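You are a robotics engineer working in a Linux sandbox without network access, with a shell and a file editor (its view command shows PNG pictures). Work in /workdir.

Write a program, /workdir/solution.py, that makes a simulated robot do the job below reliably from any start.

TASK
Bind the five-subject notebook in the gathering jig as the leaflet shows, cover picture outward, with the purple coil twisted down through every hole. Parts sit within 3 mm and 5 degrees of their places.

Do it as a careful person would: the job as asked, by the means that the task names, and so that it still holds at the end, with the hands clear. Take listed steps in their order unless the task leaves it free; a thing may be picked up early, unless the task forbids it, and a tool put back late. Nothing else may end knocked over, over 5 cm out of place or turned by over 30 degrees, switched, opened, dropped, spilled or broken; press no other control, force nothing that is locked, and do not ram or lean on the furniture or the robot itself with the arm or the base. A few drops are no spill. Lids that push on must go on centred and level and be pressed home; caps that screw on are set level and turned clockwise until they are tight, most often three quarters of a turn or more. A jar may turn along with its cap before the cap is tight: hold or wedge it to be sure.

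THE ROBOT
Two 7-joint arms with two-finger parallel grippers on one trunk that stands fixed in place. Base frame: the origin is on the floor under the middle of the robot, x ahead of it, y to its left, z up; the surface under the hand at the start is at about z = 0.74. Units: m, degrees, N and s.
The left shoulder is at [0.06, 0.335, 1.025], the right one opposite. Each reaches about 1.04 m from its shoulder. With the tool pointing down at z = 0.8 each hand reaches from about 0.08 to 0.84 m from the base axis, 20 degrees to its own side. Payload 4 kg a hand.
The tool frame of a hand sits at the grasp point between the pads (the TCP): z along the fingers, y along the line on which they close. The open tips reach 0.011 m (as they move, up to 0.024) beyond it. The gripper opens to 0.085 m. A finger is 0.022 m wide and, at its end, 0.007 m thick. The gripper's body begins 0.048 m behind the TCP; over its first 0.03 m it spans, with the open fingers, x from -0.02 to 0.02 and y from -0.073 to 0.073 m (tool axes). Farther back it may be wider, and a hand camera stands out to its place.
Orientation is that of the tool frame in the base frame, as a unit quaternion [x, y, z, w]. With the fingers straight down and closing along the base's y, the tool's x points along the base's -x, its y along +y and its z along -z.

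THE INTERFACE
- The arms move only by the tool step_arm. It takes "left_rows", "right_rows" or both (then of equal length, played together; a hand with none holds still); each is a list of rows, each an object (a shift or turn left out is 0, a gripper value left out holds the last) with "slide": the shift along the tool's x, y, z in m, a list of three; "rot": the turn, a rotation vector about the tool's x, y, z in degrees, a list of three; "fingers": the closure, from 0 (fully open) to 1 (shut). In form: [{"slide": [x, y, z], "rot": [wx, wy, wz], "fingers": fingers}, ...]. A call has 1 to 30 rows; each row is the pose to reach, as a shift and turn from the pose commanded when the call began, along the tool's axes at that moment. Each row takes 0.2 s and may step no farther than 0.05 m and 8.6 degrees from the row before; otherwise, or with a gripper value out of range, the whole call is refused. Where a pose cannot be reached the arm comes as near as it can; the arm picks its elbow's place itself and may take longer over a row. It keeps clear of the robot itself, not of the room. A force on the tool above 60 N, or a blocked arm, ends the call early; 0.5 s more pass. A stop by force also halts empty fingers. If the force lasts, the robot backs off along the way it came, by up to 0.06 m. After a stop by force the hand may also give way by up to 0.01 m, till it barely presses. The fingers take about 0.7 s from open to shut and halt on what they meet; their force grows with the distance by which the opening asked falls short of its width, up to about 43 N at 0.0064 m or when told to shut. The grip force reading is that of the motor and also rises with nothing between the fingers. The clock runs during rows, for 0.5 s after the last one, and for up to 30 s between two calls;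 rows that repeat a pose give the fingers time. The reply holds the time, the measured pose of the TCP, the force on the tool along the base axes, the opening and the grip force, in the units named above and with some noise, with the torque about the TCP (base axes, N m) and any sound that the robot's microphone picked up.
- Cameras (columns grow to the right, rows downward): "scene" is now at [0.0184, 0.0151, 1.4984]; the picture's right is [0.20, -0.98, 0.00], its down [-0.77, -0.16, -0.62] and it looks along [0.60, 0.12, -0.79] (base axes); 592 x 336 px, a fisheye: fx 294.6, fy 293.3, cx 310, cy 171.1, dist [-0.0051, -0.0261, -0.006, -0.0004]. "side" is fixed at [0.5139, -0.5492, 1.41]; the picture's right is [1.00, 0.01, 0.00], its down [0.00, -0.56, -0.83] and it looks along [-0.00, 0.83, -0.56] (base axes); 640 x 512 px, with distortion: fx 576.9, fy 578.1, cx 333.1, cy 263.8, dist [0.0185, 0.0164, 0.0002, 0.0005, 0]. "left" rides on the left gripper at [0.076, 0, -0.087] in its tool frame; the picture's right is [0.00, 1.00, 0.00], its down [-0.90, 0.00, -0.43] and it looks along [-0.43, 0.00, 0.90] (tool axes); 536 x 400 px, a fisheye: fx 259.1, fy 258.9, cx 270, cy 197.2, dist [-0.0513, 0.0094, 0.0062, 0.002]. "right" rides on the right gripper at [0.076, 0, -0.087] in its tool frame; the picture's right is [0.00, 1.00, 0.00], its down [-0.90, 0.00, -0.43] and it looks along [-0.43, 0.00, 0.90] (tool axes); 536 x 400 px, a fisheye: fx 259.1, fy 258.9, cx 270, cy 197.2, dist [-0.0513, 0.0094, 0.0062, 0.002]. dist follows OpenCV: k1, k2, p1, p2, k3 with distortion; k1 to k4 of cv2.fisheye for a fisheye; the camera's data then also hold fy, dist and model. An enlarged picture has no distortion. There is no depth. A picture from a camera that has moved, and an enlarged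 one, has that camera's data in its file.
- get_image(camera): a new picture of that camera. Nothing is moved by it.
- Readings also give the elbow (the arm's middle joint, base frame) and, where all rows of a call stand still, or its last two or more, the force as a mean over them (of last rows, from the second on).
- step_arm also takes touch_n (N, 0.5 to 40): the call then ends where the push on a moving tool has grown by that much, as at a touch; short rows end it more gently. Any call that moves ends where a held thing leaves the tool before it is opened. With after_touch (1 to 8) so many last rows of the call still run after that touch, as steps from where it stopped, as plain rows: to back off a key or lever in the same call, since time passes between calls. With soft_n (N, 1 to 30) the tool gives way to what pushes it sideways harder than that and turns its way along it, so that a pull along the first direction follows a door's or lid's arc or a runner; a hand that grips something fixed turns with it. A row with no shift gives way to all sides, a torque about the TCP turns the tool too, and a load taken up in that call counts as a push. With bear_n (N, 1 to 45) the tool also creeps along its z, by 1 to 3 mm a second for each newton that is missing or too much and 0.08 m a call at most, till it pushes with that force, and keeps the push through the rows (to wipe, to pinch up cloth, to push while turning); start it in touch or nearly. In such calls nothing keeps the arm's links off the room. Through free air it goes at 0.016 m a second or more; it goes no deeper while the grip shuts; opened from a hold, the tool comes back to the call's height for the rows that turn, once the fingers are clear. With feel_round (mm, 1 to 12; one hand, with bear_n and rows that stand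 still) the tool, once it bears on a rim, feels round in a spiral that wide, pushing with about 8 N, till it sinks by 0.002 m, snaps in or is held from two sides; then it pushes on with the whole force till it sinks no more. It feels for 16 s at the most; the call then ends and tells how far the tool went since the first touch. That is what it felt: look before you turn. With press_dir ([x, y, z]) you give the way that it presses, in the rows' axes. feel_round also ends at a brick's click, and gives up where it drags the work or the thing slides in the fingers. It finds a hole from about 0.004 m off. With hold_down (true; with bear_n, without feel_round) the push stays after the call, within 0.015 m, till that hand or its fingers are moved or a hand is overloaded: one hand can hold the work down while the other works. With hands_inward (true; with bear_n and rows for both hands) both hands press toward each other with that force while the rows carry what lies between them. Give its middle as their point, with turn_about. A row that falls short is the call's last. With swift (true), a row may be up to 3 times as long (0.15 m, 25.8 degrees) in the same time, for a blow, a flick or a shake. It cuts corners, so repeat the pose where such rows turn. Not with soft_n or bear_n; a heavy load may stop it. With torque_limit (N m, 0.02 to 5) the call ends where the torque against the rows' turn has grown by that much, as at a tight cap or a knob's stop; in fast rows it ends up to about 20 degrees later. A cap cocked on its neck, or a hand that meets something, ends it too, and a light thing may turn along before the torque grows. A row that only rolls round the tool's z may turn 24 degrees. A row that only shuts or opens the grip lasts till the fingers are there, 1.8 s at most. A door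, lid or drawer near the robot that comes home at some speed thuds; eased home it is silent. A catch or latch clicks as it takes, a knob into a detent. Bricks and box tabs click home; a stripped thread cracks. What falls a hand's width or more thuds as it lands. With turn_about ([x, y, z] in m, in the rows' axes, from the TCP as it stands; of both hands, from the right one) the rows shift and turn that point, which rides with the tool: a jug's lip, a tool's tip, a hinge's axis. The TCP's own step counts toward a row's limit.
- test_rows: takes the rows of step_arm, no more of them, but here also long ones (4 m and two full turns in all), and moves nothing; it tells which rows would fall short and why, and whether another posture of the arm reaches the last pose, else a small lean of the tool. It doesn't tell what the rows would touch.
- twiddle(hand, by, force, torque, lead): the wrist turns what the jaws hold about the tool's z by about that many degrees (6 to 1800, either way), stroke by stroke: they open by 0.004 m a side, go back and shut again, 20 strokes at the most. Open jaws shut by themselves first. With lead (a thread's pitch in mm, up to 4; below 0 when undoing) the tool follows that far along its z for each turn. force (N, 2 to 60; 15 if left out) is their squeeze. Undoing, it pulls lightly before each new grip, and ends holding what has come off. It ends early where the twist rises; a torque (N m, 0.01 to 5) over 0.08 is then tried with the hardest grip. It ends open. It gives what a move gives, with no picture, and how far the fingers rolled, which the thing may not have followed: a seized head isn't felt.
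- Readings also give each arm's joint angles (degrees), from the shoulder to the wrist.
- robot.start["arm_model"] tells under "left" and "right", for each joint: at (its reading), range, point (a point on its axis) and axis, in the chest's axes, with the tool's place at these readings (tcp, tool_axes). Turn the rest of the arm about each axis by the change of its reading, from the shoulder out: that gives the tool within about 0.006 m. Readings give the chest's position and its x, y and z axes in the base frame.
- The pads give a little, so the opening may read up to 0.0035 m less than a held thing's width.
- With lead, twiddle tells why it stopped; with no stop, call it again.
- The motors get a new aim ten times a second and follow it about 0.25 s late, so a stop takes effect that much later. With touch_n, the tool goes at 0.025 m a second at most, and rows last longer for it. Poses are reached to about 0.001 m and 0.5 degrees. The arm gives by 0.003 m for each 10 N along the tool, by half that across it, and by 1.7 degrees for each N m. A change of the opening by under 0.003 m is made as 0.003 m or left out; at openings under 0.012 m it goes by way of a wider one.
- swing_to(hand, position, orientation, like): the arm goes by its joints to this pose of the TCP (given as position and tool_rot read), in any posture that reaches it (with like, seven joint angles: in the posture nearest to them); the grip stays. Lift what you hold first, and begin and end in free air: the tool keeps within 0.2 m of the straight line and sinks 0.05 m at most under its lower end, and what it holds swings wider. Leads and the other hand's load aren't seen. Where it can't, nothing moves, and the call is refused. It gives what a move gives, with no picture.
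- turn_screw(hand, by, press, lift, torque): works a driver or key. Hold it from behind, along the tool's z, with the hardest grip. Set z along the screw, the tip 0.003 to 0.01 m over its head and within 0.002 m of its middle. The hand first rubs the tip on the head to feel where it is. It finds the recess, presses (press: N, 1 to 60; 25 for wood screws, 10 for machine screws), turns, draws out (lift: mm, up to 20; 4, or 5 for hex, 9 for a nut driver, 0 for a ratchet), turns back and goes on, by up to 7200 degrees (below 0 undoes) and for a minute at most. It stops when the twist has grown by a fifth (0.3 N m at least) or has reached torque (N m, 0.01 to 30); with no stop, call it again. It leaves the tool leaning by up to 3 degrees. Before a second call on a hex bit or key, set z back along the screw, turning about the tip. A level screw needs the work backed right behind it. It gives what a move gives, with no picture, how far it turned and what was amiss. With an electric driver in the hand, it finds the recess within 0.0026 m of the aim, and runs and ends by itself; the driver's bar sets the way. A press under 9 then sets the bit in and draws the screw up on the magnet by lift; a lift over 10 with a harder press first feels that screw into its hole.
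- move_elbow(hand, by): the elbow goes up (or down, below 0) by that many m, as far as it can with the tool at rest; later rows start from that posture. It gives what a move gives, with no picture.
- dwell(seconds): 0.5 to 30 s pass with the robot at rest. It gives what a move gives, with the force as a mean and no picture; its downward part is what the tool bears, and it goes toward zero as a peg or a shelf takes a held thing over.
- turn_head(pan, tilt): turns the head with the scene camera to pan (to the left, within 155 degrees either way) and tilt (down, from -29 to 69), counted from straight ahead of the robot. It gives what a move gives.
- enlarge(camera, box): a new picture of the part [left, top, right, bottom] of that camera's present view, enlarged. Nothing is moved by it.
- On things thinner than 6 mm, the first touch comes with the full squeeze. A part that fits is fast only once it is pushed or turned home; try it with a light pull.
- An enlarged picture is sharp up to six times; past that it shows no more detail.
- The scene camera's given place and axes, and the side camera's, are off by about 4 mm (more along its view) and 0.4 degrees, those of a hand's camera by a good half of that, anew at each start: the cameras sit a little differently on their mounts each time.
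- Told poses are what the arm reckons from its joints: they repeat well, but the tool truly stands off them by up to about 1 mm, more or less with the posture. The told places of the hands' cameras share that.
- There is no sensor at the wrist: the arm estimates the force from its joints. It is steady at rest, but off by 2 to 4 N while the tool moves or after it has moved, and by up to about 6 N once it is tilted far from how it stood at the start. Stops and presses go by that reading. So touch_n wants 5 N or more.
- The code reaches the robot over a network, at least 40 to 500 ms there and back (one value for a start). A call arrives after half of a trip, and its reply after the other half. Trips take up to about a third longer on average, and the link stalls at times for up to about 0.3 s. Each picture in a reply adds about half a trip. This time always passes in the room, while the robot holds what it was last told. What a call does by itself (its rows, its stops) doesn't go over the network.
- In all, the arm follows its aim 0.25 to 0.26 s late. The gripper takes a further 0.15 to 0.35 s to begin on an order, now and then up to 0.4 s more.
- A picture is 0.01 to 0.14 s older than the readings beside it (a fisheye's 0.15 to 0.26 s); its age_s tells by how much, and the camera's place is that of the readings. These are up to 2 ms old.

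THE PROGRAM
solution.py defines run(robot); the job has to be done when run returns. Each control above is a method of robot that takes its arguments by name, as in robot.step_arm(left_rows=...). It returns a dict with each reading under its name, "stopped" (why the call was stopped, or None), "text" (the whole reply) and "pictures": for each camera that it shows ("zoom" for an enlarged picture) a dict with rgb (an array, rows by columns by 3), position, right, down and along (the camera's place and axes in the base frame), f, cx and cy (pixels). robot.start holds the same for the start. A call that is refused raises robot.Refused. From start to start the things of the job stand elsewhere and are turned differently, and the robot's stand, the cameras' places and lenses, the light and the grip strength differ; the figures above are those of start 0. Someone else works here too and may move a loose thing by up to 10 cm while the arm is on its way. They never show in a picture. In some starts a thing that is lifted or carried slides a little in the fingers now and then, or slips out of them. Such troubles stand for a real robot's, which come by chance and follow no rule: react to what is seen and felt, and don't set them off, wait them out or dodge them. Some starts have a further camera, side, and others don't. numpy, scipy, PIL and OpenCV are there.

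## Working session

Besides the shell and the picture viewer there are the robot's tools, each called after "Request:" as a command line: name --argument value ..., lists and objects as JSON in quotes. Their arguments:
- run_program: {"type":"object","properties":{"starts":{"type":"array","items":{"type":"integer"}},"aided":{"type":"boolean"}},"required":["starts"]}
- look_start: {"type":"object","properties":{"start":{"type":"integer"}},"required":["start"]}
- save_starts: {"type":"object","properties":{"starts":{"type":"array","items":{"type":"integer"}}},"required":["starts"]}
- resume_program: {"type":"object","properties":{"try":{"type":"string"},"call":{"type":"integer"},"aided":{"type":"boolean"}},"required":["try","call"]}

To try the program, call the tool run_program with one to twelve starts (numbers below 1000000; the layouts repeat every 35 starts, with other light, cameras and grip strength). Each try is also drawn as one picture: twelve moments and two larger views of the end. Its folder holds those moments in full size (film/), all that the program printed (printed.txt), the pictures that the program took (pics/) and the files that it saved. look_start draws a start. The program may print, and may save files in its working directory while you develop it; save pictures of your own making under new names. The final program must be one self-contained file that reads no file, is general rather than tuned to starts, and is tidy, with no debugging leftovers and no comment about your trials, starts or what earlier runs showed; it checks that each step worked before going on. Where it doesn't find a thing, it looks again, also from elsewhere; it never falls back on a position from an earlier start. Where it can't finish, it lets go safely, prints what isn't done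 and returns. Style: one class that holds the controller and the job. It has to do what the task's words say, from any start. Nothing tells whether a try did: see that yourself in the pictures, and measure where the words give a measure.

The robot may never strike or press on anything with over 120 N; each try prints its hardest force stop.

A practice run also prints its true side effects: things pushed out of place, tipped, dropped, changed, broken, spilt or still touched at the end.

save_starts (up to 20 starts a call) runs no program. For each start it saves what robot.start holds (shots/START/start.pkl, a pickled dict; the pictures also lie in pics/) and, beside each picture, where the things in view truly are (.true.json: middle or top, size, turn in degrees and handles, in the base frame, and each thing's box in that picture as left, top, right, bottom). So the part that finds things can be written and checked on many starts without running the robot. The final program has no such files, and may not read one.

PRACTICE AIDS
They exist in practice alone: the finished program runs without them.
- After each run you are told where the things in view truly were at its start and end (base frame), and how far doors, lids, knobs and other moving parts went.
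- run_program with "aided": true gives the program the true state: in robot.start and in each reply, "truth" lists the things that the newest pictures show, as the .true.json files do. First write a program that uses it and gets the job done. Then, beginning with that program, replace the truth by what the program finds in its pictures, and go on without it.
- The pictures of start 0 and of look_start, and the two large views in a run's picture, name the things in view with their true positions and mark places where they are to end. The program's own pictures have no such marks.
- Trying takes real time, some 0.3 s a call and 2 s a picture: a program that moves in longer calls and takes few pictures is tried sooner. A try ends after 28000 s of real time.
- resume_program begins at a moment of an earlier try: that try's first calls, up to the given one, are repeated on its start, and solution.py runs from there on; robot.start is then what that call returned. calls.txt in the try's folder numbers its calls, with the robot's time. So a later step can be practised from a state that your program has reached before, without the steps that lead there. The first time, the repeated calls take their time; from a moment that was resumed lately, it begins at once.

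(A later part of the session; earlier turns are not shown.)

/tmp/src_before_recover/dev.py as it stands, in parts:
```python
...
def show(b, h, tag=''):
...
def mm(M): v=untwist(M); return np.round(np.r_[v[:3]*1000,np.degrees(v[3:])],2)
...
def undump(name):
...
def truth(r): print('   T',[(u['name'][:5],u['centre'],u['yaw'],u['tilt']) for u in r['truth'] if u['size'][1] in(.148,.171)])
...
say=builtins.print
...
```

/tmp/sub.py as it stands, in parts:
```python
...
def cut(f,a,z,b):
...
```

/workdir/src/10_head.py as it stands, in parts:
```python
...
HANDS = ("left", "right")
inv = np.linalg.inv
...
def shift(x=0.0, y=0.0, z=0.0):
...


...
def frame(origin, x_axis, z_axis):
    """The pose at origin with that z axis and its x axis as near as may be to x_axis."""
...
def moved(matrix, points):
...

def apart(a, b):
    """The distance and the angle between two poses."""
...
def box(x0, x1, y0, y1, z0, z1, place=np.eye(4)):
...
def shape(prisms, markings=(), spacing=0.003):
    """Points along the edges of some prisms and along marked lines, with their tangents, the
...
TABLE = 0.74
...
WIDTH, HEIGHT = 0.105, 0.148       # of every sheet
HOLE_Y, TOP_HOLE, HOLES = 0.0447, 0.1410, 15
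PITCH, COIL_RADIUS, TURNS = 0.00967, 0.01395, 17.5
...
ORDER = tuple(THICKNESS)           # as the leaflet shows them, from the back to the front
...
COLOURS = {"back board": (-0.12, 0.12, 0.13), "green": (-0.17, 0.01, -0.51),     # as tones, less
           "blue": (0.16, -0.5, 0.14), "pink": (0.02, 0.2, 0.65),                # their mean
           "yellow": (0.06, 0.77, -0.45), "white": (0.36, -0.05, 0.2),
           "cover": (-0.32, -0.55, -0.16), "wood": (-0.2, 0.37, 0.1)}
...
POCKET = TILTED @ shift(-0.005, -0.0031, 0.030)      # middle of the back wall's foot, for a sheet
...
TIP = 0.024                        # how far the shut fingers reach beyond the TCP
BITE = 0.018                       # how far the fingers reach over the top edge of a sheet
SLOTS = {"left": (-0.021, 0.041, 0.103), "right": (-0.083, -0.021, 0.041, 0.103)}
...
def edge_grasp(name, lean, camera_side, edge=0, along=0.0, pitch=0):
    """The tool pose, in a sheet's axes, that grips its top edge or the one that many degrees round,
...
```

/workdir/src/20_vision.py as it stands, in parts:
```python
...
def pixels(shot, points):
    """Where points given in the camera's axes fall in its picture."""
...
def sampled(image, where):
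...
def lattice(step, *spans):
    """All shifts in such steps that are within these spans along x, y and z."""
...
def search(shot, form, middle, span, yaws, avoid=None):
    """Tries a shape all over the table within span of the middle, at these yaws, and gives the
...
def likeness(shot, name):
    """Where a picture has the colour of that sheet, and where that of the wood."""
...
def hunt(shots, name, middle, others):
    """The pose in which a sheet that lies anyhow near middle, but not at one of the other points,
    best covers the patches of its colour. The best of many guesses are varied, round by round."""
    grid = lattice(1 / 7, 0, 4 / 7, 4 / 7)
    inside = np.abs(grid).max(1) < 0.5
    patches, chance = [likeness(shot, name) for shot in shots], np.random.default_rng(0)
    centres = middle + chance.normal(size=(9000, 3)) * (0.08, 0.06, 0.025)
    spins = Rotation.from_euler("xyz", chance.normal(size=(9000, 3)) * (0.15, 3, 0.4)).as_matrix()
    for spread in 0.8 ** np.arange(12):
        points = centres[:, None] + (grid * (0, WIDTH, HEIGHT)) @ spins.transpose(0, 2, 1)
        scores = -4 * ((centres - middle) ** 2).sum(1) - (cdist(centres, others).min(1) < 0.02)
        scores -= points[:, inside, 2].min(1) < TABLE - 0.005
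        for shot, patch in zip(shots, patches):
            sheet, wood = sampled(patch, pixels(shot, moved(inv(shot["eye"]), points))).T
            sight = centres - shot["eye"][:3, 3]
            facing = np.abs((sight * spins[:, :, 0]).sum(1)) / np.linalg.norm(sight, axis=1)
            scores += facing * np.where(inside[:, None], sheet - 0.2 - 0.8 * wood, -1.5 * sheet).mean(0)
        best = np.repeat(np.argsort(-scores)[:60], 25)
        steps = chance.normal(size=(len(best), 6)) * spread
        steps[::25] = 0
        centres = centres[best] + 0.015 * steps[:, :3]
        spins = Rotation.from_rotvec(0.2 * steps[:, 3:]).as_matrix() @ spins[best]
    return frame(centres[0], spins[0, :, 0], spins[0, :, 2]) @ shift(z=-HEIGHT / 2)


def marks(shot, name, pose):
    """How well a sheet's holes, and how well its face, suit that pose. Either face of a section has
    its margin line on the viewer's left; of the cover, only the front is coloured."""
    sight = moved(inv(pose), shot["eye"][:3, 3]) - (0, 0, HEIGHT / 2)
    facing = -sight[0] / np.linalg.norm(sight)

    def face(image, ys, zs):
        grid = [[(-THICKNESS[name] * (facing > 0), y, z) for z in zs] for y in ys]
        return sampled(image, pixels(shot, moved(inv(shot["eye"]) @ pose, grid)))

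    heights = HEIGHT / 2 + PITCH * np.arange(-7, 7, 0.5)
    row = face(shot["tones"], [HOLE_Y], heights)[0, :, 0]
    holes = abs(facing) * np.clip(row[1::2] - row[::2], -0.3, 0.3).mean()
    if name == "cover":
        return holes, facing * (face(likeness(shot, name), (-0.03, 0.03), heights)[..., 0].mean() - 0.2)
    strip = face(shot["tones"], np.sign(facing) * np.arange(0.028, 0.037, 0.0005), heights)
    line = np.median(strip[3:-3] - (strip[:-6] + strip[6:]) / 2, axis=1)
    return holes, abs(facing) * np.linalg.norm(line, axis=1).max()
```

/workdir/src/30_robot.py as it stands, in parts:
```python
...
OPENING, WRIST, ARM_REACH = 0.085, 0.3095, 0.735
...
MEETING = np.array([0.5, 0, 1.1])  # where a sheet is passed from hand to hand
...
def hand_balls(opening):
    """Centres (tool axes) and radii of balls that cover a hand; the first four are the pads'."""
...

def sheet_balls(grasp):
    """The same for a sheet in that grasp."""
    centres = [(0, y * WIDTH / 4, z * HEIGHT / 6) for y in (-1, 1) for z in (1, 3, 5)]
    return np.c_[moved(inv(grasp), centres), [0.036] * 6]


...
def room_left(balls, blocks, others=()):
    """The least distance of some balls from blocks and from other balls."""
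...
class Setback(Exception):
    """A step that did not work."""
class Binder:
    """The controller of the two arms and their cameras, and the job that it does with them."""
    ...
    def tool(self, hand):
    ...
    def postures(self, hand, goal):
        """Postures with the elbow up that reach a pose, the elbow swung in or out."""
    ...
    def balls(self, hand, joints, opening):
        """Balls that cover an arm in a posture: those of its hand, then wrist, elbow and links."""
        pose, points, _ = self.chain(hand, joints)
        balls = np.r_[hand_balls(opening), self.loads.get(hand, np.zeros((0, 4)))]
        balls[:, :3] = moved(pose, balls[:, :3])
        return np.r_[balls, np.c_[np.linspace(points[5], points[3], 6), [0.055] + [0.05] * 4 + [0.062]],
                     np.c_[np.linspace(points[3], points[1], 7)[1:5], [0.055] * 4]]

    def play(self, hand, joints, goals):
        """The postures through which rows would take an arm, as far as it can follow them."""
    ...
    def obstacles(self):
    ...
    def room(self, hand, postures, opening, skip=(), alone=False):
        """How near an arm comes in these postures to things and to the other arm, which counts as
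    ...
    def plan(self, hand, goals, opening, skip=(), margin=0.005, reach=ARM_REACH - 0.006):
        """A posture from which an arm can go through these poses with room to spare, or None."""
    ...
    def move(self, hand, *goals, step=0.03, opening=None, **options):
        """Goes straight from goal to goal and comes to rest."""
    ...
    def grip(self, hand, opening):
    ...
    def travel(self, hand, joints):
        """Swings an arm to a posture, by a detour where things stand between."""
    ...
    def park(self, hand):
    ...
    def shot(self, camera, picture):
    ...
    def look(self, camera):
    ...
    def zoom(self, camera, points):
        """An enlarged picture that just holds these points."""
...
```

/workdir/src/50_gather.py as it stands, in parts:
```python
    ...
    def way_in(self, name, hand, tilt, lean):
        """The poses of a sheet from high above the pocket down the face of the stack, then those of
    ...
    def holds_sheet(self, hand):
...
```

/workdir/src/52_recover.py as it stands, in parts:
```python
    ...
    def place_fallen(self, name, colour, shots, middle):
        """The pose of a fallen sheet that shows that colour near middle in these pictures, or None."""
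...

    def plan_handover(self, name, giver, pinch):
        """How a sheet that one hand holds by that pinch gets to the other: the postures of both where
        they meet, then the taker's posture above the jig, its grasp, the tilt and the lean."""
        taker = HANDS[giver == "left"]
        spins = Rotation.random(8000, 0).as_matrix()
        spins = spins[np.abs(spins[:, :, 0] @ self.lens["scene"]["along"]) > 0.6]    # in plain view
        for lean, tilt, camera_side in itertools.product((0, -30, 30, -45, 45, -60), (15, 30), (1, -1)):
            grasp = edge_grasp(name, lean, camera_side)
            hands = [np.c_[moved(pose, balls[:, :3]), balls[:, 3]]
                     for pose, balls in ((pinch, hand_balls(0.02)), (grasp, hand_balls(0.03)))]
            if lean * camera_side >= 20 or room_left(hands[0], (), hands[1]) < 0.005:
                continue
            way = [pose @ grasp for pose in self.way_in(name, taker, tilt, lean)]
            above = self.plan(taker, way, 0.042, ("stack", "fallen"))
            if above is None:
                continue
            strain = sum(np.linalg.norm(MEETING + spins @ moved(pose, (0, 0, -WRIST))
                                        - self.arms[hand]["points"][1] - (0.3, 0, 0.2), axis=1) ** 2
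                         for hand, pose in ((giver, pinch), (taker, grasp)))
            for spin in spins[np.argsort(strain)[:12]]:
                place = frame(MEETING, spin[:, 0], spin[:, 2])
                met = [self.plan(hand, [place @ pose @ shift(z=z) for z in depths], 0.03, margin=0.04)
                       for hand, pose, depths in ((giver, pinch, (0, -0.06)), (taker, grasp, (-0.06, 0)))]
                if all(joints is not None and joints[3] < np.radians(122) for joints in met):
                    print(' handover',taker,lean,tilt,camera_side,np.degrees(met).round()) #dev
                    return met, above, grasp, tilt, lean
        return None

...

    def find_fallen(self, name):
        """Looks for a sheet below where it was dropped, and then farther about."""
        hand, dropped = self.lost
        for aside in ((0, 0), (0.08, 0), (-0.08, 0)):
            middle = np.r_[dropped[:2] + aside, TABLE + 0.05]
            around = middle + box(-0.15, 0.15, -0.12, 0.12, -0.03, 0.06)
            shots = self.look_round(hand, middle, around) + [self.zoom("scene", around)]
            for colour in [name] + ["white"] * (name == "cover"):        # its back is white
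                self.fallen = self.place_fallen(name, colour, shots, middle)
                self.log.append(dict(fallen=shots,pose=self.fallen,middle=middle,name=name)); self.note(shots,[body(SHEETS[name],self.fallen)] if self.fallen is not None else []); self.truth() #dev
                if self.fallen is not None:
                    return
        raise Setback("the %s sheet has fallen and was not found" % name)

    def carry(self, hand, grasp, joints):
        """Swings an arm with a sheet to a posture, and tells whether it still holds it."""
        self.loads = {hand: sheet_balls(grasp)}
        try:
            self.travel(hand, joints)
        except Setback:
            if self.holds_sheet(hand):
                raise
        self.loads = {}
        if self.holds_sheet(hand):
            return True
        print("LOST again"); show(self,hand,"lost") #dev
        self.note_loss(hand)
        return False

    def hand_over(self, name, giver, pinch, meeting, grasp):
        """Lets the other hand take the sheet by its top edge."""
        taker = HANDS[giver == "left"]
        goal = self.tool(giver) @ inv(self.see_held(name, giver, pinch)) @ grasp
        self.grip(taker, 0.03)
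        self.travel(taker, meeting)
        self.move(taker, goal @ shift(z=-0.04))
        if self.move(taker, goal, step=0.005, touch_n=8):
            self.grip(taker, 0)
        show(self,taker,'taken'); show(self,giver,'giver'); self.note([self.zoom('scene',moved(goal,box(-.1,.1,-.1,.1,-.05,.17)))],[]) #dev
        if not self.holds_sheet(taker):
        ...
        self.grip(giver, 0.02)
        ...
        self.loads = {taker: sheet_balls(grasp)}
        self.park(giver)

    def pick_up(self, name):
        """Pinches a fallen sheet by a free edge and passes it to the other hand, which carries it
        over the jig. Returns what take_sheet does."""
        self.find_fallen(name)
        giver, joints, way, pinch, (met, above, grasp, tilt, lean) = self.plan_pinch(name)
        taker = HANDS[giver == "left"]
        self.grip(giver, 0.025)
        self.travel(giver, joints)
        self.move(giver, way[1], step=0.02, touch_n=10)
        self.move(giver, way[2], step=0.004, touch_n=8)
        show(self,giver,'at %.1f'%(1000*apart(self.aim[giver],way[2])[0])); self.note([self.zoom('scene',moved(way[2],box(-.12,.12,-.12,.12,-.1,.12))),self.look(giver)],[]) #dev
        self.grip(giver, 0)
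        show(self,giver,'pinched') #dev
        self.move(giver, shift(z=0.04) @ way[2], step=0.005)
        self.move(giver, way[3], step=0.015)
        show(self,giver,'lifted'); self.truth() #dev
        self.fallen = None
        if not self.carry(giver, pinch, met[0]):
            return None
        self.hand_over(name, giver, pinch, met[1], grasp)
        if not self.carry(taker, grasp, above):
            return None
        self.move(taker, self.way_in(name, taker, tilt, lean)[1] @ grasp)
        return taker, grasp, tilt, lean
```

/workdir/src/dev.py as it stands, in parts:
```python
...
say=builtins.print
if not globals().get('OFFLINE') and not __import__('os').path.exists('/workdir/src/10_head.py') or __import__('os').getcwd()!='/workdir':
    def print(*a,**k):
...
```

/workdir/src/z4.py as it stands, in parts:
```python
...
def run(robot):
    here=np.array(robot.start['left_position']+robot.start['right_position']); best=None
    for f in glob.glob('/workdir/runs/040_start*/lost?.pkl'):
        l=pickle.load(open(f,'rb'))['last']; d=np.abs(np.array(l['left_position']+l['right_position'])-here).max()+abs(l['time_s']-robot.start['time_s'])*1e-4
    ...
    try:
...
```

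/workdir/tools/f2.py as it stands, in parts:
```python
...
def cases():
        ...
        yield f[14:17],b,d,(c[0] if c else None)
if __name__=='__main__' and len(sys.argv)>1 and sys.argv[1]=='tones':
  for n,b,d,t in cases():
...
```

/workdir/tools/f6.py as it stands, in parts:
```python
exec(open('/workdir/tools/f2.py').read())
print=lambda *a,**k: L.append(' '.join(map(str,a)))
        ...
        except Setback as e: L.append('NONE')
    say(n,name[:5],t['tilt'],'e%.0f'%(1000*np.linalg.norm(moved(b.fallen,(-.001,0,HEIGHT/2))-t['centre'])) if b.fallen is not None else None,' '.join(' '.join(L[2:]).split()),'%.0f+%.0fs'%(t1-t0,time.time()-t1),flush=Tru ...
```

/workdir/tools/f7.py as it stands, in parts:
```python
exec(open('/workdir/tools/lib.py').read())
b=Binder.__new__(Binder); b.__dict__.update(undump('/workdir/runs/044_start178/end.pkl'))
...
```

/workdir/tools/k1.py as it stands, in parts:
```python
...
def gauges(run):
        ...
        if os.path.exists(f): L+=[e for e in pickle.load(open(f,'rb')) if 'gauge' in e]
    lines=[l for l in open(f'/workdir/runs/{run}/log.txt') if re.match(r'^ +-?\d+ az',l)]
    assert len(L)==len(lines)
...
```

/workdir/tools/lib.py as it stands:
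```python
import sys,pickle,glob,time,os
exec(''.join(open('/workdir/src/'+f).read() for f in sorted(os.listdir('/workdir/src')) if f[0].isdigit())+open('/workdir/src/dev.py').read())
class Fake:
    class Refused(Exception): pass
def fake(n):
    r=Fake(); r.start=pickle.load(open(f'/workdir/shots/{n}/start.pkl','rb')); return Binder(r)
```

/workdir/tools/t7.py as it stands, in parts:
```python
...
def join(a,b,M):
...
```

View /workdir/v/a.png

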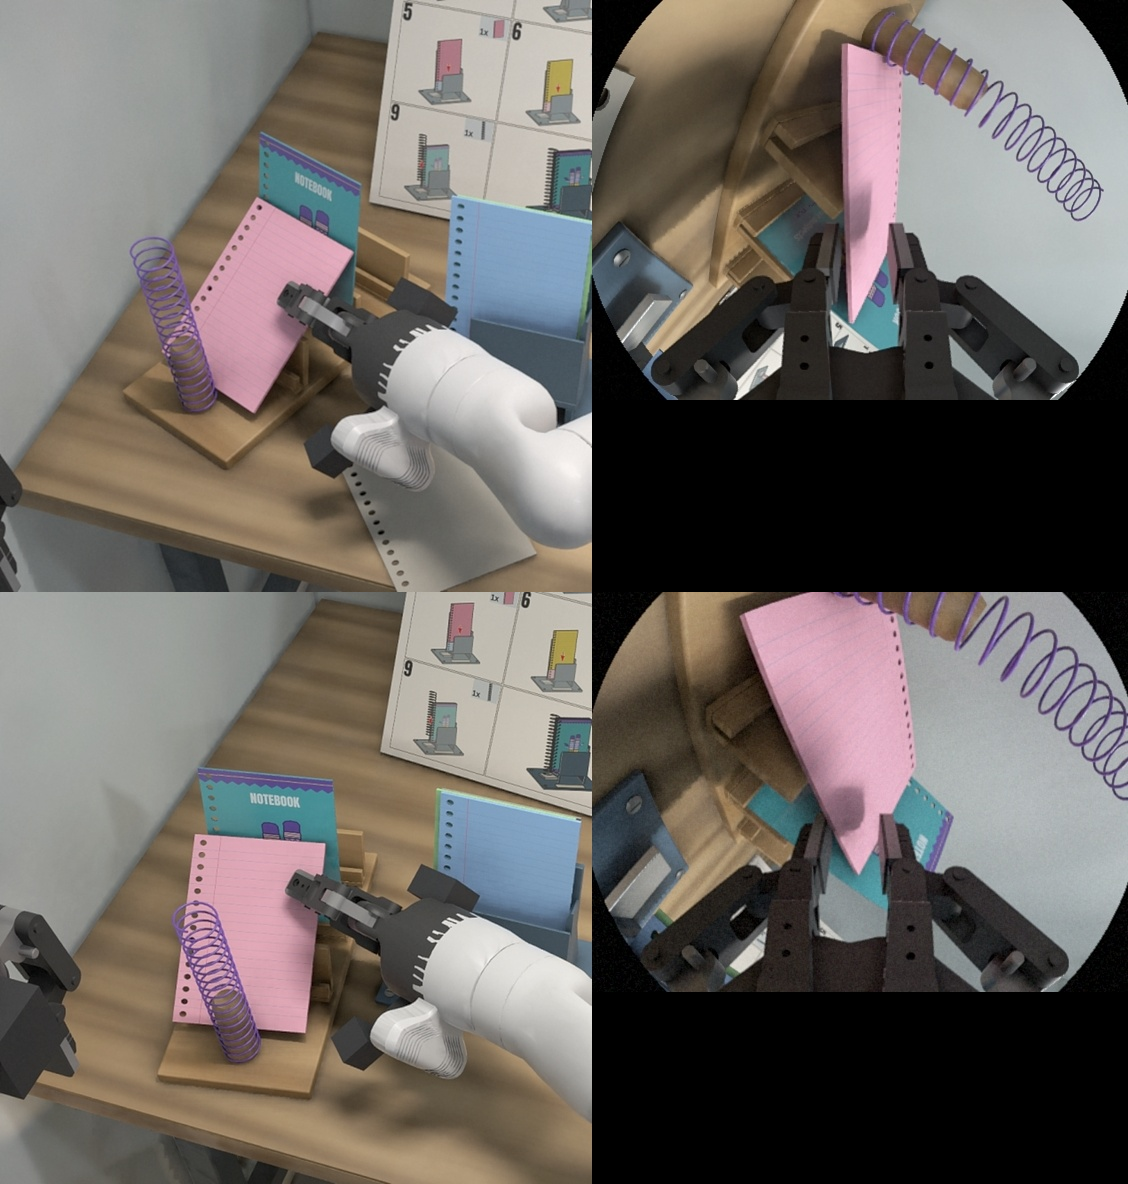

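```bash
cd /workdir; cat > tools/g1.py <<'EOF'
exec(open('/workdir/tools/lib.py').read())
import collections
def state(f):
    b=Binder.__new__(Binder); b.__dict__.update(undump(f)); b.reading=b.last; return b
def why(b,hand,goals,opening,skip,margin):
    wr=[moved(g,(0,0,-WRIST))-b.arms[hand]['points'][1] for g in goals]
    if np.linalg.norm(wr,axis=1).max()>ARM_REACH-.006: return 'reach'
    out='noposture'
    for j in b.postures(hand,goals[0]):
        if abs(j[4])>=1.4: out=max(out,'o_j5'); continue
        P=b.play(hand,j,goals)
        if not P: out=max(out,'play'); continue
        if b.room(hand,P,opening,skip,alone=True)>margin: return 'ok'
        worst=min(((min(room_left(b.balls(hand,q,opening)[6*(k in skip):],bl) for q in P),k) for k,bl in b.obstacles().items()))
        out='room '+worst[1]
    return out
if __name__=='__main__':
  for f in sys.argv[1:]:
    b=state(f'runs/047_start{f[:3]}/bad{f[4]}.pkl'); name=ORDER[int(f[4])]; self=b
    blocks=[p for k,ps in b.obstacles().items() for p in ps if k!='fallen']; balls=hand_balls(.025); C=collections.Counter()
    for edge,share,lean,cs,pitch in itertools.product((0,90,180,270),np.linspace(-1,1,7),range(-60,61,20),(1,-1),range(-30,31,10)):
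        along=share*((HEIGHT if edge%180 else WIDTH)/2-BITE); tool=b.fallen@edge_grasp(name,lean,cs,edge,along,pitch)
        if room_left(np.c_[moved(tool,balls[:,:3]),balls[:,3]],blocks)>.002:
            before=tool@shift(z=-.045); way=[shift(z=.14)@before,before,tool,shift(z=.17)@tool]
            for h in HANDS:
                w=why(b,h,way,.025,('fallen',),.002)
                if w=='ok': w='ok '+str(bool(b.plan_handover(name,h,edge_grasp(name,lean,cs,edge,along))))
                C[edge,h[0],w]+=1
    say(f,name,sorted(C.items()))
EOF
(timeout 500 python3 tools/g1.py 214_0 219_0 217_1 215_3 213_2 &  timeout 500 python3 tools/g1.py 210_2 213_1; wait)
```

```text
210_2 blue [((0, 'l', 'ok False'), 98), ((0, 'l', 'reach'), 56), ((0, 'l', 'room trunk'), 10), ((0, 'l', 'room wall'), 5), ((0, 'r', 'ok False'), 82), ((0, 'r', 'reach'), 64), ((0, 'r', 'room trunk'), 21), ((0, 'r', 'room white'), 2), ((90, 'l', 'reach'), 7), ((90, 'r', 'reach'), 1), ((90, 'r', 'room white'), 6), ((270, 'l', 'ok False'), 2), ((270, 'l', 'reach'), 7), ((270, 'r', 'reach'), 9)]
213_1 green [((0, 'l', 'reach'), 6), ((0, 'r', 'reach'), 6), ((90, 'l', 'reach'), 180), ((90, 'l', 'room stack'), 1), ((90, 'l', 'room wall'), 2), ((90, 'r', 'reach'), 183), ((180, 'l', 'reach'), 25), ((180, 'r', 'reach'), 25)]
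214_0 back board [((0, 'l', 'reach'), 16), ((0, 'r', 'reach'), 10), ((0, 'r', 'room white'), 6), ((90, 'l', 'reach'), 19), ((90, 'r', 'reach'), 5), ((90, 'r', 'room other work'), 2), ((90, 'r', 'room white'), 12), ((270, 'l', 'reach'), 8), ((270, 'l', 'room coil'), 1), ((270, 'l', 'room wall'), 5), ((270, 'l', 'room white'), 3), ((270, 'r', 'reach'), 17)]
219_0 back board [((0, 'l', 'reach'), 6), ((0, 'l', 'room white'), 6), ((0, 'r', 'reach'), 12), ((90, 'l', 'reach'), 6), ((90, 'r', 'reach'), 4), ((90, 'r', 'room other work'), 2), ((270, 'l', 'room wall'), 2), ((270, 'l', 'room white'), 2), ((270, 'r', 'reach'), 4)]
217_1 green [((270, 'l', 'reach'), 7), ((270, 'l', 'room cover'), 6), ((270, 'r', 'reach'), 7), ((270, 'r', 'room blue'), 2), ((270, 'r', 'room cover'), 4)]
215_3 pink [((90, 'l', 'reach'), 4), ((90, 'l', 'room stack'), 1), ((90, 'l', 'room trunk'), 1), ((90, 'r', 'reach'), 5), ((90, 'r', 'room trunk'), 1)]
213_2 blue [((0, 'l', 'ok False'), 4), ((0, 'l', 'reach'), 117), ((0, 'l', 'room trunk'), 12), ((0, 'r', 'ok False'), 119), ((0, 'r', 'reach'), 3), ((0, 'r', 'room trunk'), 2), ((0, 'r', 'room white'), 8), ((0, 'r', 'room yellow'), 1), ((90, 'l', 'reach'), 7), ((90, 'r', 'ok False'), 7)]
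```

```bash
cd /workdir; cat > /tmp/e4.py <<'EOF'
exec(open('/tmp/sub.py').read())
cut('52_recover.py','    def plan_handover(self, name, giver, pinch):','    def find_fallen','''    def plan_delivery(self, name, hand, lean, camera_side):
        """The posture above the jig from which a hand can put a sheet in with that grasp, then the
        grasp, the tilt and the lean; None where it cannot."""
        grasp = edge_grasp(name, lean, camera_side)
        for tilt in (15, 30) * (lean * camera_side < 20):
            way = [pose @ grasp for pose in self.way_in(name, hand, tilt, lean)]
            above = self.plan(hand, way, 0.042, ("stack", "fallen"))
            if above is not None:
                return above, grasp, tilt, lean
        return None

    def plan_handover(self, name, giver, pinch):
        """The postures in which two hands meet to pass a sheet on from that pinch, and the plan of
        its delivery; None where there are none."""
        taker = HANDS[giver == "left"]
        spins = Rotation.random(8000, 0).as_matrix()
        spins = spins[np.abs(spins[:, :, 0] @ self.lens["scene"]["along"]) > 0.6]    # in plain view
        for lean, camera_side in itertools.product((0, -30, 30, -45, 45, -60), (1, -1)):
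            grasp = edge_grasp(name, lean, camera_side)
            room = room_left(balls_at(pinch, hand_balls(0.02)), (), balls_at(grasp, hand_balls(0.03)))
            delivery = room > 0.005 and self.plan_delivery(name, taker, lean, camera_side)
            if not delivery:
                continue
            strain = sum(np.linalg.norm(MEETING + spins @ moved(pose, (0, 0, -WRIST))
                                        - self.arms[hand]["points"][1] - (0.3, 0, 0.2), axis=1) ** 2
                         for hand, pose in ((giver, pinch), (taker, grasp)))
            for spin in spins[np.argsort(strain)[:12]]:
                place = frame(MEETING, spin[:, 0], spin[:, 2])
                met = [self.plan(hand, [place @ pose @ shift(z=z) for z in depths], 0.03, margin=0.04)
                       for hand, pose, depths in ((giver, pinch, (0, -0.06)), (taker, grasp, (-0.06, 0)))]
                if all(joints is not None and joints[3] < np.radians(122) for joints in met):
                    print(' handover',taker,lean,camera_side,np.degrees(met).round()) #dev
                    return met, delivery
        return None

    def plan_pinch(self, name):
        """Chooses a hand and a free edge of the fallen sheet. Returns the hand, its posture, its poses
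        down to the edge, its grasp, the postures of a handover if it takes one, and the delivery."""
        blocks = [part for kind, parts in self.obstacles().items() for part in parts if kind != "fallen"]
        options = []
        for edge, share, lean, camera_side, pitch in itertools.product(
                (0, 90, 180, 270), range(-3, 4), range(-60, 61, 15), (1, -1), range(-30, 31, 10)):
            along = share / 3 * ((HEIGHT if edge % 180 else WIDTH) / 2 - BITE)
            tool = self.fallen @ edge_grasp(name, lean, camera_side, edge, along, pitch)
            room = room_left(balls_at(tool, hand_balls(PINCH)), blocks)
            if room > 0.001:
                outward = -(self.fallen @ edge_grasp(name, 0, 1, edge, 0, pitch))[:3, 2]
                out = shift(*(0.07 * outward)) @ tool
                direct = edge == share == 0 and (lean, camera_side)
                options.append((abs(pitch) + abs(lean) / 5 - 1500 * min(room, 0.012) - 25 * bool(direct),
                                [shift(z=max(0.08, 1 - out[2, 3])) @ out, out, tool],
                                edge_grasp(name, lean, camera_side, edge, along), direct))
        print(' options',len(options)) #dev
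        for (_, way, pinch, direct), hand in itertools.product(sorted(options, key=lambda o: o[0]), HANDS):
            joints = self.plan(hand, way, PINCH, ("fallen",), 0.001)
            if joints is None:
                continue
            delivery = direct and self.plan_delivery(name, hand, *direct)
            onward = (None, delivery) if delivery else self.plan_handover(name, hand, pinch)
            if onward:
                print(' pinch',hand,round(_,1),direct,mm(inv(way[2])@self.fallen@pinch)[3:],moved(pinch,(0,0,TIP)).round(3),way[2][:3,2].round(2),np.degrees(joints).round()) #dev
                return (hand, joints, way, pinch) + onward
        raise Setback("the fallen %s sheet has no free edge within reach" % name)

''')
cut('52_recover.py','    def pick_up(self, name):',None,'''    def pick_up(self, name):
        """Draws a fallen sheet out by a free edge, passes it to the other hand unless that is its top
        edge, and carries it over the jig. Returns what take_sheet does."""
        self.find_fallen(name)
        hand, joints, (above, out, tool), pinch, met, (ready, grasp, tilt, lean) = self.plan_pinch(name)
        self.grip(hand, PINCH)
        self.travel(hand, joints)
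        if self.move(hand, out, step=0.02, touch_n=10):
            self.move(hand, tool, step=0.004, touch_n=8)
        show(self,hand,'at %.1f'%(1000*apart(self.aim[hand],tool)[0])); self.note([self.zoom('scene',moved(tool,box(-.12,.12,-.12,.12,-.1,.12))),self.look(hand)],[]) #dev
        self.grip(hand, 0)
        show(self,hand,'pinched') #dev
        self.move(hand, out, step=0.005)
        self.move(hand, above, step=0.015)
        show(self,hand,'lifted'); self.truth() #dev
        self.fallen = None
        if met:
            if not self.carry(hand, pinch, met[0]):
                return None
            hand = self.hand_over(name, hand, pinch, met[1], grasp)
        if not self.carry(hand, grasp, ready):
            return None
        self.move(hand, self.way_in(name, hand, tilt, lean)[1] @ grasp)
        return hand, grasp, tilt, lean
''')
sub('52_recover.py','''        self.park(giver)
''','''        self.park(giver)
        return taker
''')
sub('52_recover.py','"""Lets the other hand take the sheet by its top edge."""','"""Lets the other hand take the sheet by its top edge, and returns that hand."""')
sub('52_recover.py','''        self.loads = {hand: sheet_balls(grasp)}
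        try:
            self.travel(hand, joints)
''','''        self.loads = {hand: sheet_balls(grasp)}
        try:
            if self.holds_sheet(hand):
                self.travel(hand, joints)
''')
sub('30_robot.py','''def sheet_balls(grasp):
    """The same for a sheet in that grasp."""
    centres = [(0, y * WIDTH / 4, z * HEIGHT / 6) for y in (-1, 1) for z in (1, 3, 5)]
    return np.c_[moved(inv(grasp), centres), [0.036] * 6]
''','''def balls_at(pose, balls):
    return np.c_[moved(pose, balls[:, :3]), balls[:, 3]]


def sheet_balls(grasp):
    """Balls (tool axes) that cover a sheet in that grasp."""
    return balls_at(inv(grasp), np.array([(0, y * WIDTH / 4, z * HEIGHT / 6, 0.036)
                                          for y in (-1, 1) for z in (1, 3, 5)]))
''')
sub('30_robot.py','''        balls = np.r_[hand_balls(opening), self.loads.get(hand, np.zeros((0, 4)))]
        balls[:, :3] = moved(pose, balls[:, :3])
''','''        balls = balls_at(pose, np.r_[hand_balls(opening), self.loads.get(hand, np.zeros((0, 4)))])
''')
sub('10_head.py','''BITE = 0.018 ''','''PINCH = 0.02                       # their opening on the way to a fallen sheet
BITE = 0.018 ''')
sub('20_vision.py','(cdist(centres, others).min(1) < 0.02)','(cdist(centres, others).min(1) < 0.01)')
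sub('20_vision.py','''    heights = HEIGHT / 2 + PITCH * np.arange(-7, 7, 0.5)
    row = face(shot["tones"], [HOLE_Y], heights)[0, :, 0]
    holes = abs(facing) * np.clip(row[1::2] - row[::2], -0.3, 0.3).mean()
''','''    heights = HEIGHT / 2 + PITCH * np.arange(-7, 7, 0.25)
    rows = face(shot["tones"], HOLE_Y + np.linspace(-0.003, 0.003, 5), heights)[..., 0]
    beat = np.clip(rows[:, 2:] - rows[:, :-2], -0.3, 0.3) * np.exp(2j * np.pi * heights[2:] / PITCH)
    holes = abs(facing) * np.abs(beat.mean(1)).max()
''')
EOF
python3 /tmp/e4.py; ./mk.sh z5.py
cat > tools/g2.py <<'EOF'
exec(open('/workdir/tools/f2.py').read())
import re
def samples():
    for n,b,d,t in cases():
        if not t: continue
        name=d['name']; b.fallen=None; b.loads={}
        for k in ORDER[:ORDER.index(name)+1]: b.waiting.pop(k,None)
        yield n+name[:2],b,name,[(d['shots'],np.r_[moved(d['lost'],(0,0,HEIGHT/2))[:2],TABLE+.05])],np.array(t['centre']),t['tilt']
    for r in sorted(glob.glob('runs/047_*')):
        lost=sorted(glob.glob(r+'/lost?.pkl')); L=open(r+'/log.txt').read()
        order=re.findall(r'saved (\w+)',L)
        for f in lost:
            k=int(f[-5]); name=ORDER[k]; nxt=order[order.index('lost%d'%k)+1]
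            log=[e for e in undump(f'{r}/{nxt}_log.pkl') if e.get('name')==name]
            if not log: continue
            b=Binder.__new__(Binder); b.__dict__.update(undump(f)); b.reading=b.last; b.waiting.pop(name)
            J=shift(round((b.jig[0,3]-.008)/.05)*.05+.008,round((b.jig[1,3]+.008)/.05)*.05-.008,.74)@POCKET
            sub=L[L.index('saved lost%d'%k):]; T=re.search(r' fallen .*?\n   T ([^\n]*)',sub,re.S).group(1)
            c=[(moved(J,np.array(list(map(float,m[1:4])))/1000+(0,0,.074)),int(m[5])) for m in re.findall(r'(\w)\((\S+) (\S+) (\S+)\|(\S+) (\d+)\)',T) if m[0]=={'back board':'b','cover':'f'}.get(name,'p') and not 76<=int(m[5])<=88]
            c.sort(key=lambda e:np.linalg.norm(e[0][:2]-log[0]['middle'][:2]))
            seen=[]; [seen.append((e['fallen'],e['middle'])) for e in log if not seen or (e['middle']!=seen[-1][1]).any()]
            yield (r[-3:]+name[:2],b,name,seen[:3])+(c[0] if c else (np.zeros(3),0))
if __name__=='__main__':
  print=lambda *a,**k: L.append(' '.join(map(str,a)))
  for i,(tag,b,name,sets,centre,tilt) in enumerate(samples()):
    a=sys.argv[1:]
    if a[0] in '01' and i%2!=int(a[0]) or a[0] not in '01' and tag not in a: continue
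    t0=time.time()
    for k,((shots,middle),colour) in enumerate(itertools.product(sets,[name]+['white']*(name=='cover'))):
        L=[]; b.fallen=b.place_fallen(name,colour,shots,middle)
        if b.fallen is not None: break
    t1=time.time()
    if b.fallen is not None and 'noplan' not in a:
        try: b.plan_pinch(name)
        except Setback as e: L.append('NONE')
    txt=' '.join(' '.join(l for l in L if 'handover' not in l).split()).replace('marks ','')
    say(tag,tilt,'try%d'%k,'e%.0f'%(1000*np.linalg.norm(moved(b.fallen,(-.001,0,HEIGHT/2))-centre)) if b.fallen is not None else 'LOST',re.sub(r'fallen \[.*?\]','',txt)[:135],'%.0f+%.0fs'%(t1-t0,time.time()-t1),flush=True)
EOF
export OMP_NUM_THREADS=1 OPENBLAS_NUM_THREADS=1; (python3 tools/g2.py 0 > /tmp/g0.txt 2>&1 & python3 tools/g2.py 1 > /tmp/g1.txt 2>&1; wait); sort /tmp/g0.txt /tmp/g1.txt
```

```text
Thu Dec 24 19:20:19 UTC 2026
175ba 129 try0 LOST [0.009, 0.005] [0.005, 0.002]  89 0.13 1+0s
175gr 97 try0 LOST [0.045, 0.013] [0.011, 0.011]  84 0.4 1+0s
176co 20 try1 LOST [0.008, 0.008] [-0.121, 0.121]  114 0.17 7+0s
176wh 180 try0 e3 [0.703, 0.004] [0.003, 0.083]  180 0.88 options 495 pinch right 3.5 (-60, 1) [-30. 0. 0.] [-0.001 0. 0.13 ] [ 0.6 0.63 -0.49] [ 18. 19. 1+10s
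177bl 30 try0 e2 [0.244, 0.005] [0.043, 0.005]  30 0.86 options 91 NONE 1+40s
177pi 128 try0 e2 [0.159, 0.006] [0.008, 0.021]  129 0.78 options 281 pinch right -18.0 False [-0. -0. -0.] [-0.001 -0.034 0.111] [0.11 0.99 0. ] [ -4. 9 1+2s
178co 29 try0 e2 [0.231, 0.011] [-1.046, 1.048]  28 0.7 options 109 pinch left 13.6 False [20. 0. -0.] [-0.001 0.034 0.018] [ 0.67 -0.05 -0.74] [-49. 24 3+1s
178wh 172 try0 e2 [0.569, 0.005] [0.003, 0.075]  172 0.95 options 0 NONE 1+1s
179co 129 try1 e1 [0.388, 0.005] [0.549, -0.552]  129 0.9 options 287 pinch right -18.0 False [-0. 0. -0.] [-0.001 -0.034 0.111] [0.31 0.95 0. ] [ -3. 92 6+3s
179wh 0 try0 e1 [0.607, 0.003] [0.003, 0.068]  0 0.81 options 207 pinch right 12.0 False [30. 0. 0.] [-0.001 -0.034 0.018] [ 0.24 0.83 -0.51] [-34. 46. 1+2s
180ba 112 try0 LOST [0.023, 0.031] [0.006, 0.006]  52 0.31 1+0s
180gr 38 try0 e2 [0.256, 0.025] [0.039, 0.011]  39 0.85 options 103 NONE 1+1s
182bl 112 try0 LOST [0.036, 0.002] [0.003, 0.011]  112 0.54 1+0s
182pi 101 try0 e1 [0.049, 0.004] [0.014, 0.005]  101 0.76 options 248 pinch right -3.4 False [-0. -0. -0.] [-0.001 -0.034 0.074] [ 0.33 0.81 -0.49] [ 10. 1+3s
183co 17 try0 e1 [0.633, 0.02] [1.134, -1.125]  17 0.67 options 23 pinch right 19.6 False [20. 0. 0.] [-0.001 -0.034 0.111] [ 0.19 0.95 -0.24] [ 6. 72.  3+2s
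183wh 0 try0 e2 [0.61, 0.006] [0.003, 0.081]  1 0.76 options 238 pinch right 7.6 False [20. 0. -0.] [-0.001 -0.034 0.074] [ 0.18 0.91 -0.36] [-33. 49.  1+2s
184co 180 try1 e3 [0.701, 0.01] [-0.861, 0.86]  180 0.91 options 80 pinch right 4.2 False [-10. 0. 0.] [-0.001 -0.034 0.13 ] [ 0.55 0.82 -0.17] [ 45. 52. 6+2s
184wh 180 try0 e4 [0.71, 0.014] [0.097, 0.004]  180 0.77 options 460 pinch right -0.2 (-60, 1) [-20. -0. 0.] [-0.001 0. 0.13 ] [ 0.34 0.88 -0.34] [ -43.  1+6s
185co 129 try1 e1 [0.313, 0.006] [-0.528, 0.526]  129 0.8 options 236 pinch right -15.0 False [0. 0. 0.] [-0.001 -0.034 0.13 ] [ 0.34 0.92 -0.19] [ -4. 8 6+2s
185ye 180 try0 LOST [0.005, 0.002] [0.002, 0.002]  99 0.21 1+0s
186bl 31 try0 e3 [0.224, 0.006] [0.002, 0.048]  31 0.8 options 86 pinch left -5.0 False [-10. 0. 0.] [-0.001 0.023 0.018] [ 0.75 0.18 -0.63] [ 36. 31. - 1+2s
186pi 128 try0 e1 [0.167, 0.003] [0.022, 0.002]  128 0.75 options 368 pinch right -18.0 False [-0. -0. 0.] [-0.001 -0.034 0.111] [0.36 0.93 0. ] [ 3. 96. 1+2s
210bl 109 try2 e2 [0.038, 0.006] [0.044, 0.002]  109 0.72 options 256 pinch left -10.6 (30, -1) [-10. -0. 0.] [-0.001 0. 0.13 ] [ 0.34 -0.64 -0.69] [ -7. 2+2s
210gr 4 try0 e5 [0.527, 0.021] [0.008, 0.137]  4 0.8 options 0 NONE 1+1s
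211ba 3 try1 e240 [0.291, 0.016] [0.005, 0.167]  80 0.7 options 148 pinch right -18.1 (-45, 1) [-0. -0. 0.] [-0.001 0. 0.13 ] [ 0.07 0.72 -0.69] [ -2. 46 2+1s
211bl 0 try0 e1062 [0.328, 0.004] [0.097, 0.002]  76 0.83 options 583 pinch left -15.0 False [-0. 0. 0.] [-0.001 0.034 0.093] [ 0.59 -0.25 -0.77] [ 11. 13 1+4s
211co 3 try5 e176 [0.069, 0.026] [-0.533, 0.53]  88 0.56 options 58 pinch left 8.3 False [-10. -0. -0.] [-0.001 0.034 0.018] [ 0.2 0.08 -0.98] [16. 31. 3 24+1s
212ba 174 try0 e2 [0.038, 0.568] [0.006, 0.006]  174 0.96 options 0 NONE 1+1s
212bl 150 try0 e2 [0.203, 0.005] [0.004, 0.044]  150 0.68 options 129 pinch right 7.6 False [-10. 0. -0.] [-0.001 -0.034 0.13 ] [ 0.38 0.89 -0.26] [-46.  1+15s
212wh 22 try0 e2 [0.516, 0.031] [0.118, 0.006]  21 0.8 options 98 pinch right 24.9 False [30. 0. 0.] [-0.001 0.023 0.018] [ 0.07 -0.63 -0.78] [ 39. 61.  1+16s
213bl 153 try0 e3 [0.179, 0.003] [0.023, 0.002]  154 0.79 options 211 pinch right -16.4 (-30, 1) [-10. 0. -0.] [-0.001 0. 0.13 ] [ 0.28 0.9 -0.33] [ -16. 1+1s
213gr 39 try0 e3 [0.394, 0.033] [0.158, 0.007]  38 0.76 options 275 pinch left 34.4 False [30. 0. -0.] [-0.001 -0.034 0.13 ] [ 0.01 0.8 -0.6 ] [ 26. 64. 1+2s
214ba 71 try0 LOST [0.321, 0.041] [0.01, 0.009]  68 0.51 1+0s
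214gr 106 try2 LOST [0.025, 0.013] [0.002, 0.004]  112 0.38 3+0s
215gr 105 try2 LOST [0.006, 0.002] [0.008, 0.002]  120 0.19 3+0s
215pi 40 try0 e2 [0.698, 0.007] [0.176, 0.01]  40 0.92 options 9 NONE 1+1s
216bl 14 try0 e2 [0.636, 0.029] [0.228, 0.005]  14 0.9 options 48 pinch left 1.4 False [10. -0. 0.] [-0.001 0.034 0.055] [-0.08 -0.97 -0.23] [ -17. 69.  1+1s
216pi 33 try0 e3 [0.683, 0.013] [0.144, 0.01]  33 0.95 options 23 pinch right 13.9 False [20. 0. 0.] [-0.001 -0.034 0.018] [ 0.05 0.96 -0.27] [ -3. 74.  1+5s
216ye 0 try2 LOST [0.001, 0.0] [0.004, 0.001]  119 0.14 3+0s
217ba 106 try2 e110 [0.355, 0.031] [0.006, 0.141]  82 0.71 options 83 pinch right -10.7 (-30, 1) [-10. -0. 0.] [-0.001 0. 0.13 ] [-0.29 0.48 -0.83] [ 8. 49 3+1s
217gr 112 try1 e3 [0.142, 0.011] [0.116, 0.006]  112 0.79 options 16 pinch right 19.1 False [-20. -0. -0.] [-0.001 -0.034 0.055] [ 0.04 0.82 -0.56] [ 15. 2+3s
218bl 0 try0 e1063 [0.241, 0.025] [0.004, 0.209]  79 0.65 options 2 NONE 1+1s
218pi 33 try0 e4 [0.623, 0.029] [0.115, 0.005]  33 0.88 options 0 NONE 1+1s
219ba 66 try0 LOST [0.294, 0.032] [0.007, 0.009]  64 0.55 1+0s
219gr 110 try1 e0 [0.164, 0.01] [0.005, 0.114]  110 0.8 options 17 NONE 2+2s
220ba 105 try2 LOST [0.049, 0.037] [0.012, 0.01]  30 0.19 3+0s
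220bl 17 try0 e6 [0.459, 0.025] [0.163, 0.004]  11 0.65 options 30 pinch right 18.7 False [-30. 0. -0.] [-0.001 -0.034 0.074] [-0. 0.86 -0.51] [ -12. 68 1+8s
221ba 2 try0 e2 [0.638, 0.008] [0.007, 0.007]  177 0.96 options 0 NONE 1+1s
221pi 33 try0 e2 [0.651, 0.007] [0.006, 0.1]  33 0.84 options 50 pinch right 3.5 False [-10. -0. -0.] [-0.001 -0.034 0.093] [ 0.44 0.89 -0.13] [ 10. 67. 1+3s
```

```bash
cd /workdir; cat > tools/g3.py <<'EOF'
a0=__import__('sys').argv[1:]
exec(open('/workdir/tools/g2.py').read().split("if __name__=='__main__':\n  print")[0])
rows=[]
for tag,b,name,sets,centre,tilt in samples():
    if tag in a0:
        shots=sets[0][0]; r=[]
        for s in shots:
            table = lattice(0.01, 0.15, 0.28, 0) + (0.58, 0.17, TABLE); table = pixels(s, moved(inv(s["eye"]), table)); table = table[((table > 20) & (table < np.array(s["rgb"].shape[1::-1]) - 20)).all(1)]
            w=np.median(sampled(s["tones"], table[None]), (0, 1))
            say(tag,(sampled(s['tones'],pixels(s,moved(inv(s['eye']),centre[None,None])))[0,0]-w+COLOURS['wood']).round(2),COLOURS[name],len(table))
            im=s['rgb'][:,:,::-1].copy(); im[likeness(s,name)[...,0]>.5]=(0,0,255); r.append(cv2.resize(im,(300,300)))
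        rows.append(np.concatenate(r,1))
cv2.imwrite('v/a.png',np.concatenate(rows,0))
EOF
python3 tools/g3.py 185ye 216ye 214gr 215gr 220ba
```

```text
185ye [0.16 0.61 0.08] (0.06, 0.77, -0.45) 1236
185ye [-0.27  0.37  0.11] (0.06, 0.77, -0.45) 1022
185ye [-0.2   0.55  0.11] (0.06, 0.77, -0.45) 1767
185ye [ 0.11  1.05 -0.41] (0.06, 0.77, -0.45) 1405
185ye [-0.27  0.68 -0.36] (0.06, 0.77, -0.45) 920
214gr [-0.69 -0.03  0.08] (-0.17, 0.01, -0.51) 721
214gr [ 0.05  0.3  -0.51] (-0.17, 0.01, -0.51) 1124
214gr [-0.61 -0.11  0.03] (-0.17, 0.01, -0.51) 719
214gr [-0.32  0.03 -0.5 ] (-0.17, 0.01, -0.51) 1017
214gr [-0.78 -0.15  0.89] (-0.17, 0.01, -0.51) 709
215gr [-0.78 -0.21  0.47] (-0.17, 0.01, -0.51) 474
215gr [-0.05  0.05 -0.44] (-0.17, 0.01, -0.51) 684
215gr [-0.46 -0.02 -0.41] (-0.17, 0.01, -0.51) 595
215gr [-0.41 -0.28  0.04] (-0.17, 0.01, -0.51) 533
215gr [0.13 0.17 0.67] (-0.17, 0.01, -0.51) 411
216ye [ 0.27  0.36 -0.23] (0.06, 0.77, -0.45) 1003
216ye [ 0.28  0.38 -0.24] (0.06, 0.77, -0.45) 848
216ye [ 0.29  0.47 -0.29] (0.06, 0.77, -0.45) 850
216ye [ 0.41  0.5  -0.28] (0.06, 0.77, -0.45) 1767
216ye [ 0.24  0.37 -0.23] (0.06, 0.77, -0.45) 868
220ba [-0.21  0.76 -0.41] (-0.12, 0.12, 0.13) 894
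220ba [-0.18  0.18  0.1 ] (-0.12, 0.12, 0.13) 897
220ba [-0.11  0.87 -0.39] (-0.12, 0.12, 0.13) 1767
220ba [-0.22  0.14  0.12] (-0.12, 0.12, 0.13) 887
220ba [-0.22  0.74 -0.39] (-0.12, 0.12, 0.13) 765
```

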